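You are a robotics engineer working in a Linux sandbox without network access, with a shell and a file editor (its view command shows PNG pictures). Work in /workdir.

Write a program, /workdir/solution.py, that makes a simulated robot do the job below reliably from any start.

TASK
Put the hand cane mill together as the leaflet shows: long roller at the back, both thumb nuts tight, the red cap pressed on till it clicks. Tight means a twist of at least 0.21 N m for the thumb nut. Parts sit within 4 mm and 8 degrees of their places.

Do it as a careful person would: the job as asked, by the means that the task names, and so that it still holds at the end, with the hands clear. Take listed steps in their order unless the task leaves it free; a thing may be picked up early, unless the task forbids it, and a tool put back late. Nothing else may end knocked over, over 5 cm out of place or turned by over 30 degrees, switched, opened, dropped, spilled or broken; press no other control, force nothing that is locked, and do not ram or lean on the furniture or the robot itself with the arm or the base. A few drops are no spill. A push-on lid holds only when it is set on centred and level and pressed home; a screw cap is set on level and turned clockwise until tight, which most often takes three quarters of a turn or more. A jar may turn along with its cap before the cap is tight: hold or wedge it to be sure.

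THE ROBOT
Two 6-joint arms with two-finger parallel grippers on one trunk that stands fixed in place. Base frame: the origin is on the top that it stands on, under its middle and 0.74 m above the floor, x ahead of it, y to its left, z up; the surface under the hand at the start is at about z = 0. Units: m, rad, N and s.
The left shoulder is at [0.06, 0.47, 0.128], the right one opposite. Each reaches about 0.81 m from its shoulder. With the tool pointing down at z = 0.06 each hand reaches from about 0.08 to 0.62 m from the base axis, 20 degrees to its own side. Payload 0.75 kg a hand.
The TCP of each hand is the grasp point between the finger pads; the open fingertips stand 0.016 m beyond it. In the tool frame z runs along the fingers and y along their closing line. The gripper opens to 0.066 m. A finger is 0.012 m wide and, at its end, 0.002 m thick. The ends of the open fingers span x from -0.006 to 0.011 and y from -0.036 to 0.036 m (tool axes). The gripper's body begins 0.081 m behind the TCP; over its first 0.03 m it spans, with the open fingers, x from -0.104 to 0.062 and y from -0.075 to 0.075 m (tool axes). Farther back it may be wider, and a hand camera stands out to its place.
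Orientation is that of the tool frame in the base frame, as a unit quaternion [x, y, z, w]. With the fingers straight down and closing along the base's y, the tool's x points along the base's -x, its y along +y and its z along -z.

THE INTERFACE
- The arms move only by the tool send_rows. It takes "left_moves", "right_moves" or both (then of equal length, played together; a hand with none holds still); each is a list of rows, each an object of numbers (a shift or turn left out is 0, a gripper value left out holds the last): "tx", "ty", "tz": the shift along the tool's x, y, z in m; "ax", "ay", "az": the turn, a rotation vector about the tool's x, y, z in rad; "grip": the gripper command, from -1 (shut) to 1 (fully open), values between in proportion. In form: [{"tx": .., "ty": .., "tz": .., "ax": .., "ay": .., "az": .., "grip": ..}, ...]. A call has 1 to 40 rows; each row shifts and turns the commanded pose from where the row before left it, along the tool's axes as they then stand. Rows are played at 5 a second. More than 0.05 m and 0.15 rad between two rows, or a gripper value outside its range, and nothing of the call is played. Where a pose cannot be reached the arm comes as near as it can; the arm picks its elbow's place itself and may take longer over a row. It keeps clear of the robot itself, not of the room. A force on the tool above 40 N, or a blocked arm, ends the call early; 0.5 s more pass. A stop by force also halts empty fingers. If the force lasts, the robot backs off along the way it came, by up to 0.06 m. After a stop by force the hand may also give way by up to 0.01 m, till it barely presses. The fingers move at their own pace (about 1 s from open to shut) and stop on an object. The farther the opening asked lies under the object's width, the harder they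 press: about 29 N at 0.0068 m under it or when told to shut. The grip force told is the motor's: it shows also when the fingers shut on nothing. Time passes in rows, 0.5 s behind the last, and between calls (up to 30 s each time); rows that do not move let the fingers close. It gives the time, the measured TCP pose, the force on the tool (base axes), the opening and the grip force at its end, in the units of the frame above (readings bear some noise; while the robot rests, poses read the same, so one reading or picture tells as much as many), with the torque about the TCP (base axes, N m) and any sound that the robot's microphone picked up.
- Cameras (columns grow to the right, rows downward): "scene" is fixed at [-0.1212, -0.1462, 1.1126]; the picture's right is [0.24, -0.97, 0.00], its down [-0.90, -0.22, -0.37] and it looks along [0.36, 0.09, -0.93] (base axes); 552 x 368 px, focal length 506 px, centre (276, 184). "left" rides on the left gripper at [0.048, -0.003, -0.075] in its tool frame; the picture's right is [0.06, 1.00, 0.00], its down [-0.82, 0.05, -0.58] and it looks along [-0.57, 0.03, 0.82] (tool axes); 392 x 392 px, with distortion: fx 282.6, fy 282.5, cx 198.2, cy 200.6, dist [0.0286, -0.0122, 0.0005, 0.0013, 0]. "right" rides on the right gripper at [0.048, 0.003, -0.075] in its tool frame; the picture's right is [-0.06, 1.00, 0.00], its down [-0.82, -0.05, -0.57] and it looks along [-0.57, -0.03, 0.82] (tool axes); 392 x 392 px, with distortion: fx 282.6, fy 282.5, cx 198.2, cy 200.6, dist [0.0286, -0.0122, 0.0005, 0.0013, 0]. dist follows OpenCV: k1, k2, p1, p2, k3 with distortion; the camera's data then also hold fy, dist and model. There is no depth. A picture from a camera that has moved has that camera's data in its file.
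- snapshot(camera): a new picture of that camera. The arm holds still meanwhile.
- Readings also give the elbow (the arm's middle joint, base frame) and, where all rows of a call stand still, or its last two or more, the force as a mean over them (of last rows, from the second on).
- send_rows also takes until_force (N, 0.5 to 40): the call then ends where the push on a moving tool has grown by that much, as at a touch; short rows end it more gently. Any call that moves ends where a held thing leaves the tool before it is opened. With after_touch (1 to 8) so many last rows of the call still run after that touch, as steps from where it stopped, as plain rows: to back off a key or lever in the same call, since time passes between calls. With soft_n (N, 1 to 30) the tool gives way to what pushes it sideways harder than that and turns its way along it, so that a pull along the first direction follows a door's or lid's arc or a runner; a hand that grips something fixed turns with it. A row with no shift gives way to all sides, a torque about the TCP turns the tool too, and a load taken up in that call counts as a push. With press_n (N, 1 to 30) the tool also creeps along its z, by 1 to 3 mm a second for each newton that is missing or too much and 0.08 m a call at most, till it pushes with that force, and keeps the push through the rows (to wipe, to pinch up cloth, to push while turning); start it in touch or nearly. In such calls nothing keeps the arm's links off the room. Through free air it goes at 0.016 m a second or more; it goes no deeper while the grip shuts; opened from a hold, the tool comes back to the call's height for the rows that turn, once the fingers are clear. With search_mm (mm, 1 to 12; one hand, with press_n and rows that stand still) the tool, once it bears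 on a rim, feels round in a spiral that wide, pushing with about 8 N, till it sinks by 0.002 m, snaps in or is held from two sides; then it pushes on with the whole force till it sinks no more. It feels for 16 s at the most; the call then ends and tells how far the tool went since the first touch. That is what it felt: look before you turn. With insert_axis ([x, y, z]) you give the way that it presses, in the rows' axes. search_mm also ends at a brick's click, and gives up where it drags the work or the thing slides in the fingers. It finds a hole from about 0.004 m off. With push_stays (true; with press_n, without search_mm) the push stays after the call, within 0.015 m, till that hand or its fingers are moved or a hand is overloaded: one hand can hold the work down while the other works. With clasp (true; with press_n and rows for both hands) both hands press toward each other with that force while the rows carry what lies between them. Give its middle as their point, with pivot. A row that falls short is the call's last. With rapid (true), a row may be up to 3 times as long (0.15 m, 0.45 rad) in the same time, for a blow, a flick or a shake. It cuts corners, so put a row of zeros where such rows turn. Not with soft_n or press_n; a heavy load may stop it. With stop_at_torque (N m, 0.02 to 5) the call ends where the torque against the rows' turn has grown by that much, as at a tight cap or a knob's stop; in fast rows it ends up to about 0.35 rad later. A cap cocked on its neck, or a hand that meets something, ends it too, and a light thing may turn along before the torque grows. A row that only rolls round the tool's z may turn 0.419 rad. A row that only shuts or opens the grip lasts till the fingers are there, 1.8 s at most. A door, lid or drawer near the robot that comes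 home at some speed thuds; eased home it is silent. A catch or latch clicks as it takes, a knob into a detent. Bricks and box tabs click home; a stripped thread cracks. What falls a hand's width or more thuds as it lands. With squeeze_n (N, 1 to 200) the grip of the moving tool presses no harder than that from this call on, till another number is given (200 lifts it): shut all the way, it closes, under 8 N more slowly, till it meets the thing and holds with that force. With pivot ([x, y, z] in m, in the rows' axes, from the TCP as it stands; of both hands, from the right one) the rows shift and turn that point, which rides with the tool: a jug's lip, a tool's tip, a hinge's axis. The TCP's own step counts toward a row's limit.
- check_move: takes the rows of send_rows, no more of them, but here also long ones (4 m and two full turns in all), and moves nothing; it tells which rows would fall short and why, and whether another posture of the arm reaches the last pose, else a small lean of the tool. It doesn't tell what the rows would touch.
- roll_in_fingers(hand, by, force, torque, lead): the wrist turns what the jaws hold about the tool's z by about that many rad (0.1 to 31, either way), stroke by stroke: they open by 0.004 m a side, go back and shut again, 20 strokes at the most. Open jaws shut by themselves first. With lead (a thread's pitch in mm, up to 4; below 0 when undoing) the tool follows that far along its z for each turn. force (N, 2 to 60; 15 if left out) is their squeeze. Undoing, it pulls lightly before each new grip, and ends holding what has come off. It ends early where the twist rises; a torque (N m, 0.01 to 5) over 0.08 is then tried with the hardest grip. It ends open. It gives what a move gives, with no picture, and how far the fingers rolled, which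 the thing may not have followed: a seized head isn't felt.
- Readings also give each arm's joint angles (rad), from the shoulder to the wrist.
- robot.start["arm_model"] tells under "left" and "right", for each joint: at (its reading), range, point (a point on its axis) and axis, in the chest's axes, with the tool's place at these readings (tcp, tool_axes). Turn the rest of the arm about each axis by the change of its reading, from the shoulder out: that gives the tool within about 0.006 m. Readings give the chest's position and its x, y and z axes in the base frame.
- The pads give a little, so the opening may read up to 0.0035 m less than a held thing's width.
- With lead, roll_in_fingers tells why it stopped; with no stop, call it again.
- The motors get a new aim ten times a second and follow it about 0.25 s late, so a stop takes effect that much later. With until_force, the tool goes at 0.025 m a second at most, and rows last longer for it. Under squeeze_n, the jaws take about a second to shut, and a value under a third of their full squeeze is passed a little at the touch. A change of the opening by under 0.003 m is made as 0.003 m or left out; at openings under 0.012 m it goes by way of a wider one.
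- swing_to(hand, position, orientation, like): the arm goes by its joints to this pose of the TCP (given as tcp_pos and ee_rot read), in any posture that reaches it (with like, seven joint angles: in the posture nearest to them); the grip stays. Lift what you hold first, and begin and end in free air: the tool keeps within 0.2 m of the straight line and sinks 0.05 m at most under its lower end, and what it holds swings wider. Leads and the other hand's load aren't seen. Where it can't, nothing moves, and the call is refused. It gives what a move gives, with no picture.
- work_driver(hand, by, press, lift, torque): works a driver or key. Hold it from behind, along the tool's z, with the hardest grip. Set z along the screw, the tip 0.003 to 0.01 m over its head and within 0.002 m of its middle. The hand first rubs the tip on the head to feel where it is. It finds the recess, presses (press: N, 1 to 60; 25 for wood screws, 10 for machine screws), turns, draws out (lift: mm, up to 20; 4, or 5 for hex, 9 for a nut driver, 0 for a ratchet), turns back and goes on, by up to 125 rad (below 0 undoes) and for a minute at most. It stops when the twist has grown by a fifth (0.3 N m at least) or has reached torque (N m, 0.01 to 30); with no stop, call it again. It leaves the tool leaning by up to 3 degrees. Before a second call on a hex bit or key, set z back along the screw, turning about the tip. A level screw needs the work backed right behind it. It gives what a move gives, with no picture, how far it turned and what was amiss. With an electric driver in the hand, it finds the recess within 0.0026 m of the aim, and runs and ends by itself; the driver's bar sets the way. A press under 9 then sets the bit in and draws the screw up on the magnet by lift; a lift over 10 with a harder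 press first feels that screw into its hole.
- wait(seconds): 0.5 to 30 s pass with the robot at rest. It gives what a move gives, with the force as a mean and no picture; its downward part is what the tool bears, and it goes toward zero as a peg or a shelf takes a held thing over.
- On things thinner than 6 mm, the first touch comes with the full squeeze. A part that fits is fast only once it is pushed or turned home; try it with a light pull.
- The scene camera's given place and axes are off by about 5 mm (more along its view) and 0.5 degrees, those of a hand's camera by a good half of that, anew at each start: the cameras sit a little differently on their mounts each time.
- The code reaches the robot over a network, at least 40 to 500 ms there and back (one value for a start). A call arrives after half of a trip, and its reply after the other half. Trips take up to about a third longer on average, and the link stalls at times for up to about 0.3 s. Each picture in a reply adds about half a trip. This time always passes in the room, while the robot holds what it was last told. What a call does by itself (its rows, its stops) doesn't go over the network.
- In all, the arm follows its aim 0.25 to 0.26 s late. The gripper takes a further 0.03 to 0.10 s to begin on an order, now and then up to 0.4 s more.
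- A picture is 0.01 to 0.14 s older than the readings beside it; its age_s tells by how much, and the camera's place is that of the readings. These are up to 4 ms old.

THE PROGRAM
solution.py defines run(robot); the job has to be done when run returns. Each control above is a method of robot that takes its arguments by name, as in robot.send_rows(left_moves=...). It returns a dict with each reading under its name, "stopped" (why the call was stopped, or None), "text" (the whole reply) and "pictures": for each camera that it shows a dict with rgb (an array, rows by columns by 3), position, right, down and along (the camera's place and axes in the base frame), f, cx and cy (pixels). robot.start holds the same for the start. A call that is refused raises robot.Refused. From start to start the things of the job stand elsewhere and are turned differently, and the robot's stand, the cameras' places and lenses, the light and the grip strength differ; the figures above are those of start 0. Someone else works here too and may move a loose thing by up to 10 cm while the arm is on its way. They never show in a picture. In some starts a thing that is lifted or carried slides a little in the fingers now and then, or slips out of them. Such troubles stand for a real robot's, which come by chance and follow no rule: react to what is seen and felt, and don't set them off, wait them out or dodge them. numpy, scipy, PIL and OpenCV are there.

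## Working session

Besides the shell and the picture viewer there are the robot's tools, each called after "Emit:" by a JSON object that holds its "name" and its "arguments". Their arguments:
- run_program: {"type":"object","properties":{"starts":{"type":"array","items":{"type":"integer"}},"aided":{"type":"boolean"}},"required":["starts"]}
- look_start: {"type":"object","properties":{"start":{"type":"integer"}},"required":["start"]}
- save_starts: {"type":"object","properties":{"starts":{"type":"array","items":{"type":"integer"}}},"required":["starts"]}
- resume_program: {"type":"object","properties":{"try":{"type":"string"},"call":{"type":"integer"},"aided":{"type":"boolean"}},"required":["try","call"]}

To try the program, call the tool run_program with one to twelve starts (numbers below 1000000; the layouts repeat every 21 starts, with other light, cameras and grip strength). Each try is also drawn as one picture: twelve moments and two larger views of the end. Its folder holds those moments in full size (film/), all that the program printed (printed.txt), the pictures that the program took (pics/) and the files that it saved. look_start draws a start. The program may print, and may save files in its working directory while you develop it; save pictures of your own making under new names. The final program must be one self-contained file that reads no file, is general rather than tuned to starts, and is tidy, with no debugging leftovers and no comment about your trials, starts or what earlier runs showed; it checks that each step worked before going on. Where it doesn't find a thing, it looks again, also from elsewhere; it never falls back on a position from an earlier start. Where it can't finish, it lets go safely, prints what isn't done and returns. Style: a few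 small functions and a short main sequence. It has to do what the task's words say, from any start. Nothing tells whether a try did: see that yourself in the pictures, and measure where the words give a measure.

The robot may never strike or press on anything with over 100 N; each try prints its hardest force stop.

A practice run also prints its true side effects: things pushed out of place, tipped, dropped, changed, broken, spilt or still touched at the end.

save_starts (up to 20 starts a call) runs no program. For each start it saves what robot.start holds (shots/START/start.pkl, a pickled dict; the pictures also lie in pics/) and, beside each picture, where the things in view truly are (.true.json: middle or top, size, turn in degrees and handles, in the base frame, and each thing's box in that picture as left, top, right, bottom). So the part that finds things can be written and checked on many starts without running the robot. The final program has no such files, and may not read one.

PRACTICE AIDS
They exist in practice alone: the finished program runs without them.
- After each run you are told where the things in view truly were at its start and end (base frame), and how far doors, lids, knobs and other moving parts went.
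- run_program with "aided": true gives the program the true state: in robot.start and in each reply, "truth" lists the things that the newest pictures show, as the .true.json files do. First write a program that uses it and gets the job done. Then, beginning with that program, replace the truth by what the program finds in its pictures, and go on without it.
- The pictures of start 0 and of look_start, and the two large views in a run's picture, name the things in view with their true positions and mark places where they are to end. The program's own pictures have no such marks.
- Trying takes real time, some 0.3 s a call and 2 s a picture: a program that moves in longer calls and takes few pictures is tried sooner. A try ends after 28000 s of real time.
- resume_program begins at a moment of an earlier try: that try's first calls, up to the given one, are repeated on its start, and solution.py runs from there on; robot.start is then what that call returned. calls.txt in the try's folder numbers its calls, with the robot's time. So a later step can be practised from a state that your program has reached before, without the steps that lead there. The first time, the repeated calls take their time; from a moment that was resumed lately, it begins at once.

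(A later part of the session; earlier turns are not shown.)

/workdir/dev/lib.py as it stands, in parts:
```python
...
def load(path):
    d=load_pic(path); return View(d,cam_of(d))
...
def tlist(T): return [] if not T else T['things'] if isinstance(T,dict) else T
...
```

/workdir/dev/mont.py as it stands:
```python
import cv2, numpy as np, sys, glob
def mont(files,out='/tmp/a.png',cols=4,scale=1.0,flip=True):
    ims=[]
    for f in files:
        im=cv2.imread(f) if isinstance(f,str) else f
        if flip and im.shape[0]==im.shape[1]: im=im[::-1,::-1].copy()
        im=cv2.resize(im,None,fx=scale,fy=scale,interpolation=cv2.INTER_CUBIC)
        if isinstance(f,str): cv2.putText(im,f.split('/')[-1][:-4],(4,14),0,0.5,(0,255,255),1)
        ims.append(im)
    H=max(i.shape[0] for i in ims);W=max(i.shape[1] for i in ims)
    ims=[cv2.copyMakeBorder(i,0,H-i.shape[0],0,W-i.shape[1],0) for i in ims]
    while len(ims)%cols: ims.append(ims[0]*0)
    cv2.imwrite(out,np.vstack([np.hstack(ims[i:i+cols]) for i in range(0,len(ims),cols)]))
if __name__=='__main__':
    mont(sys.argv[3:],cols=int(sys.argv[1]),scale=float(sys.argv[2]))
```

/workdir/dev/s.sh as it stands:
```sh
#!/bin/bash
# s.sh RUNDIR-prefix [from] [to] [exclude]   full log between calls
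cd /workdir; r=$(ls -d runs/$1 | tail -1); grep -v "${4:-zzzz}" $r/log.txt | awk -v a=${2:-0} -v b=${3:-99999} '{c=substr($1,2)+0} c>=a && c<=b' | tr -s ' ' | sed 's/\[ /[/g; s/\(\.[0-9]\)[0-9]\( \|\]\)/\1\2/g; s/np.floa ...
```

```bash
cd /workdir; cat src/i_plan.py src/d_vision.py
```

```text
# ---------------------------------------------------------------- choosing an arm and a grip

# seats: gives the poses at which a thing may end; rise: the height that it is lowered from.
Goal = namedtuple('Goal', 'seats rise coaxial', defaults=(45, False))
# grip: the tool's pose on the thing as it rests; grasp: the thing's pose in the tool once it is lifted.
Plan = namedtuple('Plan', 'cost arm thing grip grasp seat', defaults=(None,) * 5)
LEANS = np.radians([0, 12, 24, 36, 45, -12, -24, -36])
SIDE_LEANS = np.radians([24, 36, 41, 45, 50, 54, 70, 90, -24, -36, -41, -45, -50, -54, -70, -90])
DEEP = PAD - [0, 0, 3]


def tipped(thing, angle):
    """The pose of a thing that lies, when its top end has been raised till it leans by the angle."""
    pose = spin(np.arctan2(thing.pose[1, 2], thing.pose[0, 2]), thing.pose[:3, 3]) @ frame(turn=(0, angle, 0))
    return above(pose, thing.bottom - apply(pose, thing.shape.points)[:, 2].min())


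def hinged(thing, grasp, part):
    """The tool's pose on a roller that has swung part of the way up between the fingers, to end in the given grasp."""
    tool, point = tipped(thing, 0) @ inv(grasp), apply(inv(grasp), DEEP)
    return frame(apply(tipped(thing, (1 - part) * tilt_of(thing.pose)), point) - apply(tool, DEEP)) @ tool


def grasps(hold, leans, headings, point):
    """Poses of a thing in the tool, with a point between the fingers on its axis."""
    for lean, heading in itertools.product(leans, headings):
        height = hold.tips + (FINGER[0][4] - point[2]) * np.cos(lean) + 5 * np.sin(abs(lean))
        yield inv(frame((0, 0, height)) @ tool_axes(heading * DEG, lean) @ frame(-point))


def grips(thing, coaxial):
    """The ways to take a thing, each as the tool poses that it passes in doing so, and the grasp that results."""
    hold, flip = thing.hold, frame((0, 0, thing.shape.height), (0, np.pi, 0))
    if thing.swings:
        return [([hinged(thing, grasp, part) for part in (0, 1 / 3, 1)], grasp)
                for grasp in grasps(hold, LEANS, hold.headings[:2], PAD)]
    leans, point = (LEANS[:1], PAD * [0, 1, 1]) if coaxial else (SIDE_LEANS, DEEP) if thing.lying else (LEANS, PAD)
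    options = [grasp @ flip if thing.upturned else grasp for grasp in grasps(hold, leans, hold.headings, point)]
    poses = [thing.pose, thing.pose @ flip] if thing.name == 'spacer' else [thing.pose]
    return [([pose @ inv(grasp)], grasp) for pose in poses for grasp in options]


def effort(arm, poses, rise, width, obstacles, floor=0):
    """How awkward it is to work at the first of some tool poses, pass the others and rise; infinite if it can't be done."""
    work, poses = poses[0], [*poses, above(poses[-1], rise)]
    if work[2, 2] > -0.53 or apply(work, hand(width).points)[:, 2].min() < floor - 2:
        return np.inf
    if not all(arm.reaches(pose, 0.08) for pose in poses):
        return np.inf
    angles = [arm.solve(pose) for pose in poses]
    room = min(clearance(arm.bodies(joints, width)[:3], obstacles) for joints in angles)
    if room < 1.5:
        return np.inf
    return ((np.pi - tilt_of(work)) / (15 * DEG) + 10 * abs(work[2, 1]) + 8 * max(0, 1.0 - min(joints[2] for joints in angles))
            + 0.4 * abs(angles[0][5]) + 30 / (room + 3) + 0.4 * max(0, 18 - arm.base_room(work)))


def opening(thing, margin):
    return min(OPEN, thing.hold.width + margin)


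def cheapest(plans):
    return min(plans, key=lambda plan: plan.cost, default=Plan(np.inf))


def takings(bench, thing, omit=None, coaxial=False):
    """The ways to take a thing, with how awkward each is."""
    obstacles, floor = bench.standing(thing, omit) + FIXTURES, min(thing.bottom, 2)
    return [Plan(effort(arm, tools, 50, opening(thing, 14), obstacles, floor), arm, thing, inv(thing.pose) @ tools[0], grasp)
            for tools, grasp in grips(thing, coaxial) for arm in bench.arms]


def plan_move(bench, thing, goal):
    """The least awkward way to take a thing to its goal."""
    best, known, obstacles, seats = Plan(np.inf, thing=thing), {}, bench.standing(thing) + FIXTURES, list(goal.seats(thing))
    for plan in sorted(takings(bench, thing, coaxial=goal.coaxial), key=lambda plan: plan.cost):
        for seat in seats if plan.cost < best.cost else ():
            pose = seat @ inv(plan.grasp)
            key = plan.arm, *np.round(pose[:3] * [20, 20, 20, .3]).ravel()
            if key not in known:
                known[key] = effort(plan.arm, [pose], goal.rise, opening(thing, 8), obstacles)
            best = cheapest([best, plan._replace(cost=plan.cost + 1.5 * known[key], seat=seat)])
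    return best


def upright(thing, place):
    """Poses at which a thing stands at a place, at any turn."""
    return turns(place @ spin(yaw_of(inv(place) @ (tipped(thing, 0) if thing.lying else thing.pose))), 15)


def roomy(bench, thing, seats):
    """Those of some seats on the table at which a thing keeps clear of all others."""
    obstacles = bench.standing(thing) + FIXTURES
    return [seat for seat in seats if clearance([(thing.shape, above(seat, 10))], obstacles) > 12]


def on_table(bench, spots):
    return Goal(lambda thing: roomy(bench, thing, [seat for spot in spots for seat in upright(thing, frame(spot))]))


def on_its_side(bench, spot, direction):
    attitudes = turns(spin(direction) @ frame(turn=(0, np.pi / 2, 0)), 15)
    return Goal(lambda thing: roomy(bench, thing, [resting(thing.shape, attitude, spot) for attitude in attitudes]))


def free_spots(bench, thing):
    """Free places on the table, well apart, those that both arms reach best first."""
    spots, chosen = np.mgrid[60:480:20, -400:401:20, :1].reshape(3, -1).T, []
    room = (np.min([distances(bench.standing(thing) + FIXTURES, spots + [0, 0, z], 100) for z in (5, 20)], 0)
            - min(30, norm(thing.shape.points[:, :2], axis=1).max()))
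    reach = np.max([norm(spots[:, :2] - arm.shoulder[:2], axis=1) for arm in bench.arms], 0)
    order = np.argsort(np.maximum(reach, 500) - 1.5 * np.minimum(room, 60))
    for spot in spots[order[room[order] > 20]]:
        if all(norm(spot - other) > 50 for other in chosen) and on_table(bench, [spot]).seats(thing):
            chosen.append(spot)
    return chosen


def stopover(bench, thing, stops, goal, limit):
    """That one of the stops, if any, by way of which a thing gets to its goal less awkwardly than the limit."""
    home, best = thing.pose, None
    for stop in stops:
        there = plan_move(bench, thing, stop)
        if there.cost < limit:
            thing.pose = there.seat
            cost = max(there.cost, plan_move(bench, thing, goal).cost)
            thing.pose = home
            if cost < limit:
                best, limit = stop, cost
        if limit < 14:
            break
    return best


# ---------------------------------------------------------------- fitting shapes to pictures

FAINT = 0.06
Fit = namedtuple('Fit', 'pose quality count')


def camera_pose(picture):
    axes = np.array([picture['right'], picture['down'], picture['along']]).T
    return frame(np.array(picture['position']) * 1000, Rotation.from_matrix(axes).as_rotvec())


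class View:
    """A picture, the pose of its camera, and the robot's parts, as (shape, pose), that may hide things in it."""

    def __init__(self, picture, camera, screens=()):
        self.image = picture['rgb'].astype(np.uint8)
        self.size = np.array(self.image.shape[1::-1])
        self.focal = np.array([picture['f'], picture.get('fy', picture['f'])])
        self.centre = np.array([picture['cx'], picture['cy']]) - 0.5
        self.dist = np.array(picture.get('dist', np.zeros(5)), float)
        self.camera, self.screens = camera, [(shape, inv(camera) @ pose) for shape, pose in screens]
        self.arm = self.angles = self.blur = self.field = None

    def pixels(self, points):
        local = apply(inv(self.camera), points)
        x, y = np.moveaxis(local[..., :2] / np.maximum(local[..., 2:], 1), -1, 0)
        r2, (k1, k2, p1, p2, _) = np.minimum(x * x + y * y, 1.5), self.dist
        gain = 1 + k1 * r2 + k2 * r2 * r2
        return np.stack([x * gain + 2 * p1 * x * y + p2 * (r2 + 2 * x * x),
                         y * gain + 2 * p2 * x * y + p1 * (r2 + 2 * y * y)], -1) * self.focal + self.centre

    def rays(self, pixels):
        flat = cv2.undistortPoints(((np.reshape(pixels, (-1, 1, 2)) - self.centre) / self.focal), np.eye(3), self.dist)
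        return unit(np.c_[flat[:, 0], np.ones(len(flat))] @ self.camera[:3, :3].T)

    def frames(self, points):
        pixels = self.pixels(points)
        return ((pixels > 2) & (pixels < self.size - 3)).all(1) & (apply(inv(self.camera), points)[:, 2] > 20)

    def sees(self, points, screens=()):
        eye, seen = self.camera[:3, 3], self.frames(points)
        for shape, pose in [*[(shape, self.camera @ pose) for shape, pose in self.screens], *screens]:
            back = inv(pose)
            seen[seen] = ~shape.hides(apply(back, eye), apply(back, points[seen] + 2 * unit(eye - points[seen])), 0.7)
        return seen

    def outline(self, shape, pose, spacing):
        """The shape's edge points, so many pixels apart: places, inward directions, inward pixel normals, cues."""
        eye = self.camera[:3, 3]
        points, along, cues = shape.outline(apply(inv(pose), eye), spacing * norm(apply(pose, shape.middle) - eye) / self.focal[0])
        points, along = apply(pose, points), along @ pose[:3, :3].T
        normals = unit(self.pixels(points + 0.1 * along) - self.pixels(points))[:, ::-1] * [1, -1]
        return points, unit(np.cross(along, points - eye)), normals, cues

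    def edges(self, shape, pose, screens=(), spacing=3):
        """The part of the outline that shows: places, inward directions, pixels, inward pixel normals, cues."""
        points, inward, normals, cues = self.outline(shape, pose, spacing)
        seen = self.sees(points, screens)
        return points[seen], inward[seen], self.pixels(points[seen]), normals[seen], cues[seen]

    def sample(self, pixels):
        pixels = pixels.astype(np.float32)
        return cv2.remap(self.image, pixels[..., 0], pixels[..., 1], cv2.INTER_LINEAR, borderMode=cv2.BORDER_REPLICATE) / np.float32(255)

    def softened(self, blur):
        return cv2.GaussianBlur(self.image / np.float32(255), (0, 0), blur)

    def contrast(self, pixels, normals, cues, span):
        """The colour step of the right kind at each offset along the normals."""
        line = pixels[:, None] + np.arange(-span - 2, span + 3)[:, None] * normals[:, None]
        side = (normals[:, ::-1] * [1, -1])[:, None]
        colours = sum(self.sample(line + k * side) for k in (-1, 0, 1)) / 3
        steps = (colours[:, 2:] - colours[:, :-2]) / (colours.mean((1, 2)) + 0.1)[:, None, None]
        return np.where(cues[:, None] > 0, (steps * COLOUR_STEPS[cues][:, None]).sum(2).clip(0), norm(steps, axis=2))

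    def clear_of(self, screens):
        """1 at the pixels that are well clear of the robot's parts and the screens, else 0."""
        pixels = np.mgrid[:self.size[1]:3, :self.size[0]:3][::-1].transpose(1, 2, 0) + 1.0
        far = self.camera[:3, 3] + 2000 * self.rays(pixels.clip(3, self.size - 4))
        return cv2.erode(cv2.resize(np.uint8(self.sees(far, screens)).reshape(pixels.shape[:2]), self.size), np.ones((7, 7)))

    @cached_property
    def free(self):
        return self.clear_of(())

    def without(self, screens):
        """The same view with no edges where the screens are."""
        twin = copy.copy(self)
        twin.free, twin.blur = self.clear_of(screens), None
        return twin

    def directions(self, blur):
        """For each pixel and cue, the direction of the edge there as x and y; without a cue, its angle is doubled."""
        if blur != self.blur:
            soft = np.log(self.softened(0.8) + 0.06)
            steps = cv2.Sobel(soft, -1, 1, 0, scale=0.25) + 1j * cv2.Sobel(soft, -1, 0, 1, scale=0.25)
            signed = steps @ unit(COLOUR_STEPS[1:]).T
            energy = length(abs(steps))[..., None] ** 2
            layers = np.dstack([(steps ** 2).sum(2, keepdims=True) / (energy + FAINT ** 2),
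                                signed * abs(signed) / (0.93 * abs(signed) ** 2 + 0.07 * energy + FAINT ** 2)])
            layers = cv2.GaussianBlur((layers * self.free[..., None]).astype(np.complex64).view(np.float32), (0, 0), blur)
            layers[[0, -1]] = layers[:, [0, -1]] = 0
            self.blur, self.field = blur, (127 * layers).astype(np.int8).reshape(*layers.shape[:2], -1, 2)
        return self.field

    def support(self, pixels, normals, cues, blur):
        """Up to 1 where the picture has edges of the given kinds and directions; about 0 on chance ones."""
        x, y = np.moveaxis(np.clip(pixels + 0.5, 0, self.size - 1).astype(int), -1, 0)
        wanted = (normals @ [1, 1j]) ** np.where(cues > 0, 1, 2) / 127
        found = self.directions(blur)[y, x, cues]
        return found[..., 0] * wanted.real + found[..., 1] * wanted.imag

    @cached_property
    def tints(self):
        """For each of the tints, the pixels that have it, with small holes filled."""
        soft = np.log(self.softened(1.3) + 0.03)
        return {tint: cv2.morphologyEx(np.uint8(soft @ COLOUR_STEPS[tint] > least) * self.free, cv2.MORPH_CLOSE, np.ones((19, 19)))
                for tint, least in ((GREEN, 0.25), (BRASS, 0.45), (RED, 0.9))}

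    def nearest_edges(self, pixels, normals, cues, span):
        """Offsets of the likeliest edges along the normals, and weights from 0 to 1."""
        contrast = self.contrast(pixels, normals, cues, span)
        a, b, c = contrast[:, :-2], contrast[:, 1:-1], contrast[:, 2:]
        offsets = np.arange(-span, span + 1) + np.clip(0.5 * (a - c) / np.minimum(a - 2 * b + c, -1e-6), -0.5, 0.5)
        strength = b * ((b >= a) & (b > c))
        best = np.arange(len(b)), (np.sqrt(strength) * np.exp(-0.8 * (offsets / span) ** 2)).argmax(1)
        return offsets[best], np.clip((strength[best] - 0.04) / 0.1, 0, 1)


def search(view, shape, pose, moves, count, screens=()):
    """The poses, among moves @ pose, at which the shape's outline meets the most edges."""
    points, _, _, normals, cues = view.edges(shape, pose, screens, 5)
    if len(points) < 8:
        return [pose]
    moved = points @ moves[:, :3, :3].transpose(0, 2, 1) + moves[:, None, :3, 3]
    scores = view.support(view.pixels(moved), normals, cues, 1).mean(1)
    return moves[np.argsort(-scores)[:count]] @ pose


def slide(view, shape, pose, span, screens=()):
    """Shifts the pose across the picture to where its outline meets the most edges."""
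    points, _, pixels, normals, cues = view.edges(shape, pose, screens, 4)
    if len(points) < 10:
        return pose
    reach = int(1.42 * span) + 1
    support = cv2.GaussianBlur(np.tanh(5 * view.contrast(pixels, normals, cues, reach)), (7, 1), 1)
    shifts = np.mgrid[-span:span + 1, -span:span + 1].reshape(2, -1).T
    columns = np.round(normals @ shifts.T).astype(int) + reach + 1
    score = np.take_along_axis(support, columns, 1).mean(0) - 0.03 * (norm(shifts, axis=1) / span) ** 2
    was, now = view.rays([pixels.mean(0), pixels.mean(0) + shifts[score.argmax()]])
    return frame((now - was) * norm(points.mean(0) - view.camera[:3, 3])) @ pose


def fit(views, shape, guess, sigma, about=None, start=None, spans=(5, 3, 2, 2), screens=()):
    """Fits a shape's edges to the views. The guess holds within sigma (three shifts and turns of frame about)."""
    about = frame(guess[:3, 3]) if about is None else about
    grip, pose = inv(guess) @ about, guess if start is None else start
    prior = np.diag(1 / np.array(sigma, float) ** 2)
    for span in spans:
        here, rows = pose @ grip, []
        for view in views:
            points, inward, pixels, normals, cues = view.edges(shape, pose, screens)
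            if len(points):
                offsets, weights = view.nearest_edges(pixels, normals, cues, span)
                gain = ((view.pixels(points + 0.1 * inward) - pixels) * normals).sum(1) / 0.1
                pull = gain[:, None] * inward @ here[:3, :3]
                rows.append(np.c_[pull, np.cross(apply(inv(here), points), pull), offsets, weights, 0.6 + 0.2 * abs(gain)])
        if sum(map(len, rows)) < 10:
            return Fit(pose, 0, 0)
        rows, step = np.vstack(rows), np.zeros(6)
        slopes, (offsets, weights, slack) = rows[:, :6], rows[:, 6:].T
        for scale in np.array([0.6, 0.35, 0.25, 0.25]) * span:
            trust = 0.25 * weights / (scale + (offsets - slopes @ step) ** 2 / scale) ** 2
            step = np.linalg.solve(slopes.T @ (trust[:, None] * slopes) + prior,
                                   slopes.T @ (trust * offsets) - prior @ gap(about, here))
        pose = here @ nudge(step) @ inv(grip)
    return Fit(pose, np.mean(weights * (abs(offsets - slopes @ step) < slack)), len(rows))


def refit(view, shape, guess, span, sigma, screens):
    """Fits a shape to one view, in which it may be up to span pixels from the guess."""
    return fit([view], shape, guess, sigma, start=slide(view, shape, guess, span, screens), screens=screens)
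```

```bash
cd /workdir; W=200 dev/s.sh 032_start23 0 20; ls runs/032_start23 runs/032_start23/pics | head -50; cat runs/032_start23/printed.txt
```

```text
c8 #0 FOUND ('leaflet', 3.3) ('foot', 2.5)
c8 #0 FOUND ('leaflet', 3.3) ('foot', 2.5)
c9 #0 FOUND ('foot', 1.1)
c9 #0 FOUND ('foot', 1.1)
c10 #0 FOUND ('foot', 1.0)
c10 #0 FOUND ('foot', 1.0)
c10 #0 END 17.8 4.325105799 160 MB
runs/032_start23:
calls.pkl
calls.txt
film
film.png
log.txt
pics
printed.txt
solution.py

runs/032_start23/pics:
000_left.json
000_left.png
000_right.json
000_right.png
000_scene.json
000_scene.png
001_left.json
001_left.png
003_right.json
003_right.png
010_scene.json
010_scene.png
011_scene.json
011_scene.png
012_scene.json
012_scene.png
Stopped: the foot or the leaflet does not show. Not done: cup, bush, short roller, long roller, spacer, plate, nut, drive gear, gear, crank, cap.
```

```bash
cd /workdir; grep -n "TROUBLE\|=====" runs/032_start30/log.txt | cut -c1-200 | head -60; echo; grep -n "TROUBLE\|=====" runs/032_start32/log.txt | cut -c1-200 | head -60
```

```text
13:c99 #0 ===== cup t298 cpu74
38:c125 #10 ===== bush t348 cpu76
64:c154 #20 ===== bush t408 cpu80
88:c180 #30 ===== bush t459 cpu82
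201:c285 #60 TROUBLE the bush has shifted too far in the fingers
213:c301 #63 ===== bush t672 cpu85
247:c337 #75 ===== short roller t739 cpu87
283:c376 #86 ===== short roller t815 cpu88
317:c415 #97 ===== long roller t894 cpu89
352:c453 #107 ===== spacer t973 cpu90
381:c485 #117 ===== spacer t1039 cpu92
418:c525 #129 TROUBLE the spacer has shifted too far in the fingers
419:c526 #129 TROUBLE row 1 steps farther than a row can; nothing moved
420:c527 #129 TROUBLE row 1 steps farther than a row can; nothing moved
421:c528 #129 TROUBLE row 1 steps farther than a row can; nothing moved
422:c529 #129 TROUBLE row 1 steps farther than a row can; nothing moved
423:c530 #129 TROUBLE row 1 steps farther than a row can; nothing moved
424:c531 #129 TROUBLE row 1 steps farther than a row can; nothing moved
425:c532 #129 TROUBLE row 1 steps farther than a row can; nothing moved

15:c145 #0 ===== cup t373 cpu81
54:c186 #14 ===== bush t454 cpu83
62:c200 #18 TROUBLE the left arm stopped short
65:c223 #22 ===== bush t563 cpu93
91:c250 #32 ===== bush t608 cpu95
98:c265 #35 TROUBLE the left arm stopped short
101:c286 #39 ===== bush t698 cpu100
230:c407 #73 TROUBLE the bush does not go in
242:c423 #76 TROUBLE the bush is not where it should be
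245:c442 #80 ===== bush t1001 cpu107
271:c473 #90 ===== bush t1079 cpu109
323:c538 #108 ===== short roller t1221 cpu119
333:c555 #112 TROUBLE the left arm stopped short
336:c576 #116 ===== short roller t1312 cpu131
368:c613 #127 ===== short roller t1386 cpu132
369:c613 #127 TROUBLE no way to take the short roller to its place
370:c613 #127 ===== short roller t1386 cpu132
371:c613 #127 TROUBLE no way to take the short roller to its place
372:c613 #127 ===== short roller t1386 cpu133
373:c613 #127 TROUBLE no way to take the short roller to its place
374:c613 #127 ===== short roller t1386 cpu133
375:c613 #127 TROUBLE no way to take the short roller to its place
376:c613 #127 ===== short roller t1386 cpu134
377:c613 #127 TROUBLE no way to take the short roller to its place
378:c613 #127 ===== short roller t1386 cpu134
379:c613 #127 TROUBLE no way to take the short roller to its place
380:c613 #127 ===== short roller t1386 cpu134
381:c613 #127 TROUBLE no way to take the short roller to its place
```

```bash
cd /workdir; python3 -c "
import cv2,numpy as np
a=[cv2.imread('runs/032_start23/pics/%s_scene.png'%k) for k in('000','010')]
cv2.imwrite('/tmp/a.png',cv2.resize(np.hstack(a),None,fx=1.5,fy=1.5,interpolation=cv2.INTER_CUBIC))"; W=220 dev/s.sh 032_start30 500 528; W=260 dev/s.sh 032_start32 186 225;  W=260 dev/s.sh 032_start32 250 287; W=260 dev/s.sh 032_start32 538 577
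```

```text
c500 #120 LOAD spacer 0.7 [0.3 0.0 -0.2 0.0 -0.3 -0.3] 20.7
c503 #122 MILL 0 0 [0. 0. -0. -0. 0. -0.]
c503 #122 LOAD spacer 0.7 [-0.1 0.1 0.1 0.0 0.3 -0.0] 20.7
c503 #123 SEEN [-6.4 -1.7 109.7 -0.5 -0.2 0.3]
c504 #123 over [0. 0. 95.] [-2.3 -0.2 95.1 -0.2 -0.1 0.4]
c505 #123 over [0. 0. 95.] [-1.2 -0.5 98.1 -0.2 -0.1 -0.1]
c506 #123 over [0. 0. 95.] [-0.2 -0.4 97.7 -0.2 -0.1 -0.1]
c507 #123 down 93 [1.2 -0.3 90.4 -0.1 -0.2 0.2] [1.7 -4.5 6.8]
c508 #123 down 90.8 [1.2 -0.2 89.1 -0.1 -0.2 0.2] [1.7 -3.6 0.9]
c509 #123 down 88.6 [1.9 -0.7 88.9 -0.2 -0.5 0.2] [2.2 -8.1 6.4]
c510 #123 down 86.4 [0.8 0.7 79.9 0.3 -0.0 0.1] [1.9 -6. 2.6]
c511 #123 down 62.4 [1.2 0.2 67.0 -0.5 0.0 0.5] [3. -8.2 1.7]
c512 #123 down 59.4 [1.9 -0.3 66.1 -0.8 -0.4 0.5] [-0.2 3.6 12.2]
c513 #124 MILL 0 0 [-1.1 0.1 -0.7 -0. 0. -0. ]
c513 #124 LOAD spacer 0.7 [0.2 -0.1 -0.3 -0.0 3.4 0.5] 20.7
c513 #125 SEEN [-0.4 2.3 66.2 1.9 1.6 0.1]
c515 #125 over [-0.6 -0.0 70.6] [-0.1 1.6 68.3 0.6 0.0 0.1]
c516 #125 over [-0.6 -0.0 70.6] [-0.0 1.6 69.2 0.3 -0.1 0.0]
c517 #125 over [-0.6 -0.0 70.6] [0.2 1.5 69.9 0.2 -0.0 0.0]
c518 #125 down 46.0 [1.3 0.7 58.1 -0.7 -0.7 0.4 ] [-4.3 11.5 13.8]
c519 #126 MILL 0 0 [-0.3 -0.0 -0.1 -0.0 0.0 0.0]
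c519 #126 alt 0.4 0.7 [-0.8 0.0 0.4 -0.1 5.8 0.7]
c519 #126 LOAD spacer 0.7 [-0.3 0.0 0.4 -0.0 3.5 -0.0] 20.7
c519 #127 SEEN [-0.6 2.6 58.1 1.7 1.8 0.4]
c521 #127 over [-0.7 -0.3 62.4] [0.6 1.4 62.6 0.3 0.0 0.2]
c522 #127 over [-0.7 -0.3 62.4] [0.6 1.2 62.8 0.1 0.0 0.2]
c523 #127 over [-0.7 -0.3 62.4] [0.6 1.3 63.3 0.2 -0. 0.3]
c524 #127 down 39.3 [3.0 -1.0 60.6 -1.3 -1.3 0.2] [-4.5 13.9 15.6]
c525 #128 MILL 0 0 [0. 0. -0. -0. 0. -0.]
c525 #128 LOAD spacer 0.6 [0.6 -0.0 -0.9 -0.0 3.2 0.1] 20.7
c525 #129 SEEN [0.1 1.9 60.8 1.0 0.9 0.1]
c525 #129 TROUBLE the spacer has shifted too far in the fingers
c526 #129 TROUBLE row 1 steps farther than a row can; nothing moved
c527 #129 TROUBLE row 1 steps farther than a row can; nothing moved
c528 #129 TROUBLE row 1 steps farther than a row can; nothing moved
c186 #13 MILL 0.8 519 [-0.2 0.1 -0.0 0.1 0.2 0.0]
c186 #14 RESULT cup 0.9 [-0.0 -1.1 0.8 -0.1 -0.0 0.1] [([1.0, -32.0, 31.0], 206, 0)]
c186 #14 ===== bush t454 cpu83
c186 #14 PLAN bush left 12.3 lean 12 [324.9 64.3 18. ]
c189 #14 SIGHT bush 0.7 102 [0.5 -0.2 -2.7]
c192 #15 SIGHT bush 0.7 145 [0.2 -0.8 -0.0]
c194 #16 SIGHT bush 0.6 169 [0.1 0.3 0.2]
c195 #17 miss [-1.2 0.0 -0.0 0.0 -0.2 -0.2]
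c198 #17 LOAD bush 0.7 [0.2 -0.0 0.7 0.0 0.3 -0.2 ] 30.4
c199 #18 ROBOT send_rows stopped in row 40 (left hand): the held thing left the tool; the commanded pose is now the measured one
c200 #18 TROUBLE the left arm stopped short
c215 #18 CANDIDATE 4.4 [251.0 -83.4 48. ] 0
c223 #22 EXAMINE bush [251.0 -83.4 48. ] 0.6 184 [261.8 -66.6 31.7] 2
c223 #22 ===== bush t563 cpu93
c223 #22 PLAN bush right 15.2 lean 0 [261.8 -66.6 31.7]
c250 #31 MILL 0.8 534 [-1.8 0.2 -0.5 0.1 -0.3 -0.2]
c250 #32 RESULT bush 0.6 [0.8 0.1 -0.2 0.1 0.0 0.1 ] [([-39.0, -1.0, 28.0], 46, 0)]
c250 #32 ===== bush t608 cpu95
c250 #32 PLAN bush left 14.7 lean 24 [323.4 171.6 18. ]
c255 #32 SIGHT bush 0.7 120 [0.5 -0.1 -2.5]
c258 #33 SIGHT bush 0.7 158 [-0.2 0.0 0.1 ]
c260 #34 SIGHT bush 0.7 178 [-0.1 0.0 -0.1]
c262 #35 miss [-0.2 -0.7 0.5 -0.1 -0.1 0.0]
c264 #35 ROBOT send_rows stopped in row 7 (left hand): the held thing left the tool; the commanded pose is now the measured one
c265 #35 TROUBLE the left arm stopped short
c278 #35 CANDIDATE 7.1 [334.4 190.9 16.5] 69
c286 #39 EXAMINE bush [334.4 190.9 16.5] 0.6 208 [334.9 190.6 13.0] 70
c286 #39 ===== bush t698 cpu100
c286 #39 PLAN bush left 16.6 lean 36 [95.3 346.9 18. ]
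c538 #107 MILL 0.8 516 [-0.4 0.5 -0.7 0.2 0.0 -0. ]
c538 #108 RESULT bush 0.6 [-0.4 0.3 -0.2 0.2 -0.0 0.0] [([-39.0, -1.0, 28.0], 46, 0), ([1.0, 23.0, 28.0], 211, 0), ([40.0, -1.0, 28.0], 82, 0)]
c538 #108 ===== short roller t1221 cpu119
c538 #108 PLAN short roller left 6.6 lean 24 [345.9 358.2 45.7 ]
c542 #108 SIGHT short roller 0.5 203 [0.3 -0.5 -0.8]
c542 #108 SQUARE [0.1 0.3 0.5 0.7 0.9 1.1 1.4 1.6 1.8 2.3 2.6 2.5 2.1 1.8 1.6 1.1 0.7 0.2]
c542 #109 PLAN short roller left 6.7 lean 24 [346.6 357.8 44.8]
c545 #109 SIGHT short roller 0.7 195 [0.3 0.1 -0.6]
c548 #110 SIGHT short roller 0.6 260 [0.3 0.0 0.3]
c550 #111 SIGHT short roller 0.6 287 [0.1 0.1 -0.2]
c552 #112 miss [0.2 0.1 1.5 -0.0 -0.0 -0.1]
c554 #112 ROBOT send_rows stopped in row 7 (left hand): the held thing left the tool; the commanded pose is now the measured one
c555 #112 TROUBLE the left arm stopped short
c568 #112 CANDIDATE 6.9 [342.3 360.2 45.7 ] 0
c576 #116 EXAMINE short roller [342.3 360.2 45.7 ] 0.6 694 [342.5 360.4 44.1] 179
c576 #116 ===== short roller t1312 cpu131
c576 #116 PLAN short roller left 6.8 lean 24 [468.1 177.1 45.7 ]
```

View /tmp/a.png

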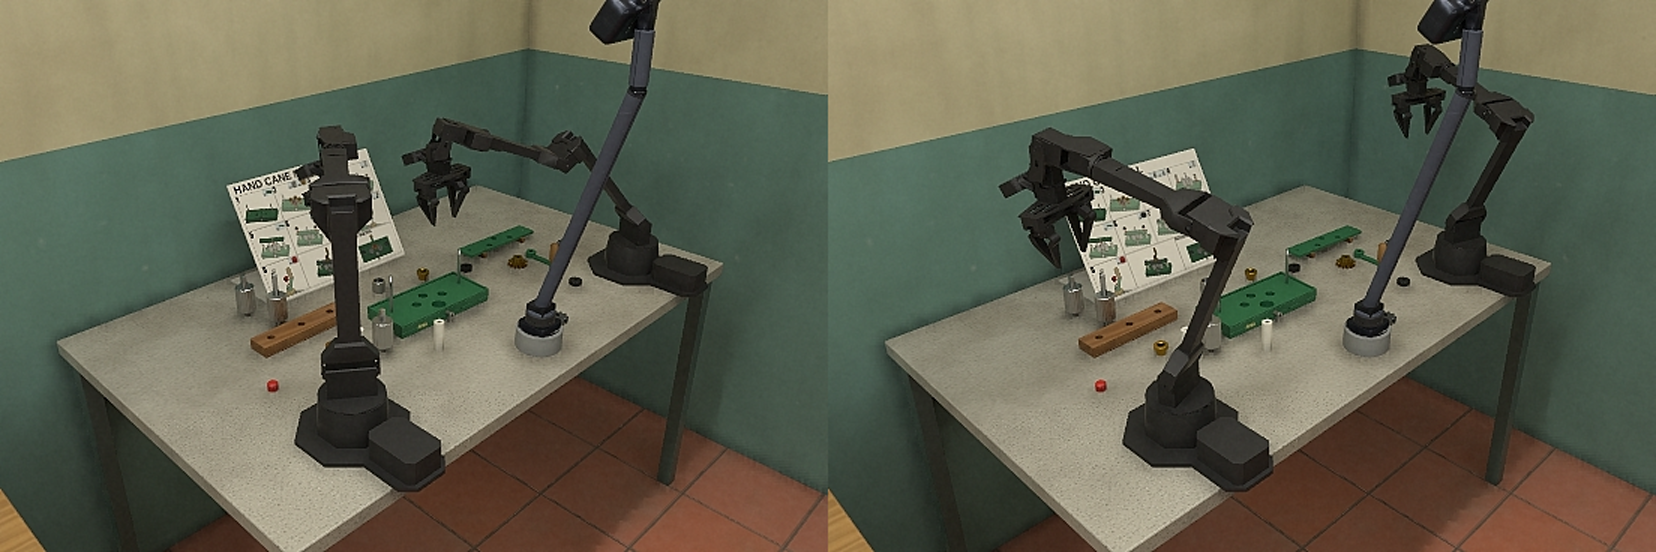

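```bash
cd /workdir; cat dev/rec.py; cat > dev/an40.py <<'E'
from lib import *
from rec import *
for d in sorted(glob.glob('/workdir/runs/032_start*')):
    j=json.load(open(d+'/pics/000_scene.json')); print(d[-2:],np.round(j['position'],2),round(j['f']))
for d in sorted(glob.glob('/workdir/shots/*'),key=lambda s:int(s.split('/')[-1])):
    s=pickle.load(open(d+'/start.pkl','rb')); f=glob.glob(d+'/**/*scene*.true.json',recursive=True)
    T=json.load(open(f[0])); T=tlist(T)
    print(d.split('/')[-1],np.round(s['pictures']['scene']['position'],2),[(t['name'][:8],np.round(t['centre'],2).tolist(),t['yaw']) for t in T if 'leaf' in t['name'] or 'foot' in t['name']])
E
cd dev; python3 an40.py
```

```text
from lib import *
def loadall(p):
    o=[]
    with open(p,'rb') as f:
        while True:
            try:o.append(pickle.load(f))
            except Exception: return o
class Fake:
    class Refused(Exception): pass
def mk(r):
    v=View(*r['view'],[(Shape(*fingers(r['width'])),r['pose'])])
    b=Bench.__new__(Bench); b.things=[]
    for d in r['things']: t=Thing(d['name'],d['pose']); vars(t).update(d); b.things.append(t)
    b.arms=[]
    for s in('left','right'):
        a=Arm.__new__(Arm); a.side=s; a.shoulder=np.array([60,470 if s=='left' else -470,128]); a.zero=a.drift=np.zeros(6); a.held=None; a.width=66
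        a.angles=a.solve(frame((270,540*np.sign(a.shoulder[1]),310))@tool_axes(0,0)); b.arms.append(a)
    a=b.arms[r['side']=='right']; a.angles=a.solve(r['pose']); a.width=r['width']; a.grasp=r['grasp']; a.first_grasp=r['first']; a.mount=inv(r['pose'])@v.camera
    a.held=None if r['held'] is None else b.things[r['held']]; a.look=lambda:v
    return b,a,v
21 [ 0.06 -0.2   1.16] 481
22 [-0.13 -0.13  1.56] 506
23 [-0.81  1.17  0.87] 506
24 [-0.12  0.13  1.1 ] 396
25 [ 0.05 -0.01  1.13] 466
26 [-0.12 -0.1   1.13] 446
27 [-0.09  0.06  1.12] 506
28 [0.06 0.   1.16] 403
29 [-0.1   0.02  1.1 ] 496
30 [-0.09 -0.57  1.46] 442
31 [-0.03  0.12  1.17] 381
32 [-0.17 -0.    1.51] 500
0 [-0.12 -0.15  1.11] [('mill foo', [0.21, -0.15, 0.06], -79.0)]
1 [-0.1  -0.02  1.19] [('mill foo', [0.21, -0.11, 0.06], -84.0)]
2 [ 0.04 -0.11  1.14] [('mill foo', [0.27, 0.06, 0.06], -94.0)]
3 [0.07 0.2  1.13] [('mill foo', [0.14, -0.05, 0.06], -91.0)]
4 [0.05 0.15 1.11] [('mill foo', [0.27, -0.03, 0.06], -96.0)]
5 [0.02 0.73 0.81] [('mill foo', [0.2, -0.0, 0.06], -109.0)]
6 [ 0.03 -0.05  1.16] [('mill foo', [0.2, -0.03, 0.06], -57.0)]
7 [-0.01 -0.04  1.12] [('mill foo', [0.2, 0.15, 0.06], -77.0)]
8 [-0.14 -0.07  1.09] [('mill foo', [0.22, -0.12, 0.06], -83.0)]
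9 [ 0.05 -0.34  1.18] [('mill foo', [0.23, -0.06, 0.06], -66.0)]
10 [-0.13  0.09  1.13] [('mill foo', [0.21, 0.06, 0.06], -87.0)]
11 [ 0.03 -0.1   1.21] [('mill foo', [0.26, -0.11, 0.06], -90.0)]
12 [-0.13 -0.31  1.48] [('mill foo', [0.21, 0.03, 0.06], -86.0)]
13 [ 0.01 -0.29  1.16] [('mill foo', [0.13, -0.18, 0.06], 9.0)]
14 [-0.12  0.07  1.46] [('mill foo', [0.25, -0.12, 0.06], 90.0)]
15 [-0.12  0.27  1.12] [('mill foo', [0.23, 0.08, 0.06], -105.0)]
16 [-0.05 -0.1   1.18] [('mill foo', [0.17, -0.12, 0.06], -89.0)]
17 [0.02 0.32 1.11] [('mill foo', [0.38, 0.02, 0.06], 78.0)]
18 [ 0.02 -0.18  1.17] [('mill foo', [0.22, 0.06, 0.06], 126.0)]
19 [-0.07 -0.18  1.11] [('mill foo', [0.23, 0.12, 0.06], 99.0)]
```

Emit:
{"name": "save_starts", "arguments": {"starts": [1000,1001,1002,1003,1004,1005,1006,1007,1008,1009,1010,1011,1012,1013,1014,1015,1016,1017,1018,1019]}}

```text
shots/1000: start.pkl, pics/000_scene.true.json, pics/000_right.true.json, pics/000_left.true.json
shots/1001: start.pkl, pics/000_scene.true.json, pics/000_right.true.json, pics/000_left.true.json
shots/1002: start.pkl, pics/000_scene.true.json, pics/000_right.true.json, pics/000_left.true.json
shots/1003: start.pkl, pics/000_scene.true.json, pics/000_right.true.json, pics/000_left.true.json
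shots/1004: start.pkl, pics/000_scene.true.json, pics/000_right.true.json, pics/000_left.true.json
shots/1005: start.pkl, pics/000_scene.true.json, pics/000_right.true.json, pics/000_left.true.json
shots/1006: start.pkl, pics/000_scene.true.json, pics/000_right.true.json, pics/000_left.true.json
shots/1007: start.pkl, pics/000_scene.true.json, pics/000_right.true.json, pics/000_left.true.json
shots/1008: start.pkl, pics/000_scene.true.json, pics/000_right.true.json, pics/000_left.true.json
shots/1009: start.pkl, pics/000_scene.true.json, pics/000_right.true.json, pics/000_left.true.json
shots/1010: start.pkl, pics/000_scene.true.json, pics/000_right.true.json, pics/000_left.true.json
shots/1011: start.pkl, pics/000_scene.true.json, pics/000_right.true.json, pics/000_left.true.json
shots/1012: start.pkl, pics/000_scene.true.json, pics/000_right.true.json, pics/000_left.true.json
shots/1013: start.pkl, pics/000_scene.true.json, pics/000_right.true.json, pics/000_left.true.json
shots/1014: start.pkl, pics/000_scene.true.json, pics/000_right.true.json, pics/000_left.true.json
shots/1015: start.pkl, pics/000_scene.true.json, pics/000_right.true.json, pics/000_left.true.json
shots/1016: start.pkl, pics/000_scene.true.json, pics/000_right.true.json, pics/000_left.true.json
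shots/1017: start.pkl, pics/000_scene.true.json, pics/000_right.true.json, pics/000_left.true.json
shots/1018: start.pkl, pics/000_scene.true.json, pics/000_right.true.json, pics/000_left.true.json
shots/1019: start.pkl, pics/000_scene.true.json, pics/000_right.true.json, pics/000_left.true.json
```

Emit:
{"name": "save_starts", "arguments": {"starts": [1020,1021,1022,1023,1024,1025,1026,1027,1028,1029,1030,1031,1032,1033,1034,1035,1036,1037,1038,1039]}}

```text
shots/1020: start.pkl, pics/000_scene.true.json, pics/000_right.true.json, pics/000_left.true.json
shots/1021: start.pkl, pics/000_scene.true.json, pics/000_right.true.json, pics/000_left.true.json
shots/1022: start.pkl, pics/000_scene.true.json, pics/000_right.true.json, pics/000_left.true.json
shots/1023: start.pkl, pics/000_scene.true.json, pics/000_right.true.json, pics/000_left.true.json
shots/1024: start.pkl, pics/000_scene.true.json, pics/000_right.true.json, pics/000_left.true.json
shots/1025: start.pkl, pics/000_scene.true.json, pics/000_right.true.json, pics/000_left.true.json
shots/1026: start.pkl, pics/000_scene.true.json, pics/000_right.true.json, pics/000_left.true.json
shots/1027: start.pkl, pics/000_scene.true.json, pics/000_right.true.json, pics/000_left.true.json
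shots/1028: start.pkl, pics/000_scene.true.json, pics/000_right.true.json, pics/000_left.true.json
shots/1029: start.pkl, pics/000_scene.true.json, pics/000_right.true.json, pics/000_left.true.json
shots/1030: start.pkl, pics/000_scene.true.json, pics/000_right.true.json, pics/000_left.true.json
shots/1031: start.pkl, pics/000_scene.true.json, pics/000_right.true.json, pics/000_left.true.json
shots/1032: start.pkl, pics/000_scene.true.json, pics/000_right.true.json, pics/000_left.true.json
shots/1033: start.pkl, pics/000_scene.true.json, pics/000_right.true.json, pics/000_left.true.json
shots/1034: start.pkl, pics/000_scene.true.json, pics/000_right.true.json, pics/000_left.true.json
shots/1035: start.pkl, pics/000_scene.true.json, pics/000_right.true.json, pics/000_left.true.json
shots/1036: start.pkl, pics/000_scene.true.json, pics/000_right.true.json, pics/000_left.true.json
shots/1037: start.pkl, pics/000_scene.true.json, pics/000_right.true.json, pics/000_left.true.json
shots/1038: start.pkl, pics/000_scene.true.json, pics/000_right.true.json, pics/000_left.true.json
shots/1039: start.pkl, pics/000_scene.true.json, pics/000_right.true.json, pics/000_left.true.json
```

Emit:
{"name": "save_starts", "arguments": {"starts": [1040,1041,1042,1043,1044,1045,1046,1047,1048,1049,1050,1051,1052,1053,1054,1055,1056,1057,1058,1059]}}

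```text
shots/1040: start.pkl, pics/000_scene.true.json, pics/000_right.true.json, pics/000_left.true.json
shots/1041: start.pkl, pics/000_scene.true.json, pics/000_right.true.json, pics/000_left.true.json
shots/1042: start.pkl, pics/000_scene.true.json, pics/000_right.true.json, pics/000_left.true.json
shots/1043: start.pkl, pics/000_scene.true.json, pics/000_right.true.json, pics/000_left.true.json
shots/1044: start.pkl, pics/000_scene.true.json, pics/000_right.true.json, pics/000_left.true.json
shots/1045: start.pkl, pics/000_scene.true.json, pics/000_right.true.json, pics/000_left.true.json
shots/1046: start.pkl, pics/000_scene.true.json, pics/000_right.true.json, pics/000_left.true.json
shots/1047: start.pkl, pics/000_scene.true.json, pics/000_right.true.json, pics/000_left.true.json
shots/1048: start.pkl, pics/000_scene.true.json, pics/000_right.true.json, pics/000_left.true.json
shots/1049: start.pkl, pics/000_scene.true.json, pics/000_right.true.json, pics/000_left.true.json
shots/1050: start.pkl, pics/000_scene.true.json, pics/000_right.true.json, pics/000_left.true.json
shots/1051: start.pkl, pics/000_scene.true.json, pics/000_right.true.json, pics/000_left.true.json
shots/1052: start.pkl, pics/000_scene.true.json, pics/000_right.true.json, pics/000_left.true.json
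shots/1053: start.pkl, pics/000_scene.true.json, pics/000_right.true.json, pics/000_left.true.json
shots/1054: start.pkl, pics/000_scene.true.json, pics/000_right.true.json, pics/000_left.true.json
shots/1055: start.pkl, pics/000_scene.true.json, pics/000_right.true.json, pics/000_left.true.json
shots/1056: start.pkl, pics/000_scene.true.json, pics/000_right.true.json, pics/000_left.true.json
shots/1057: start.pkl, pics/000_scene.true.json, pics/000_right.true.json, pics/000_left.true.json
shots/1058: start.pkl, pics/000_scene.true.json, pics/000_right.true.json, pics/000_left.true.json
shots/1059: start.pkl, pics/000_scene.true.json, pics/000_right.true.json, pics/000_left.true.json
```

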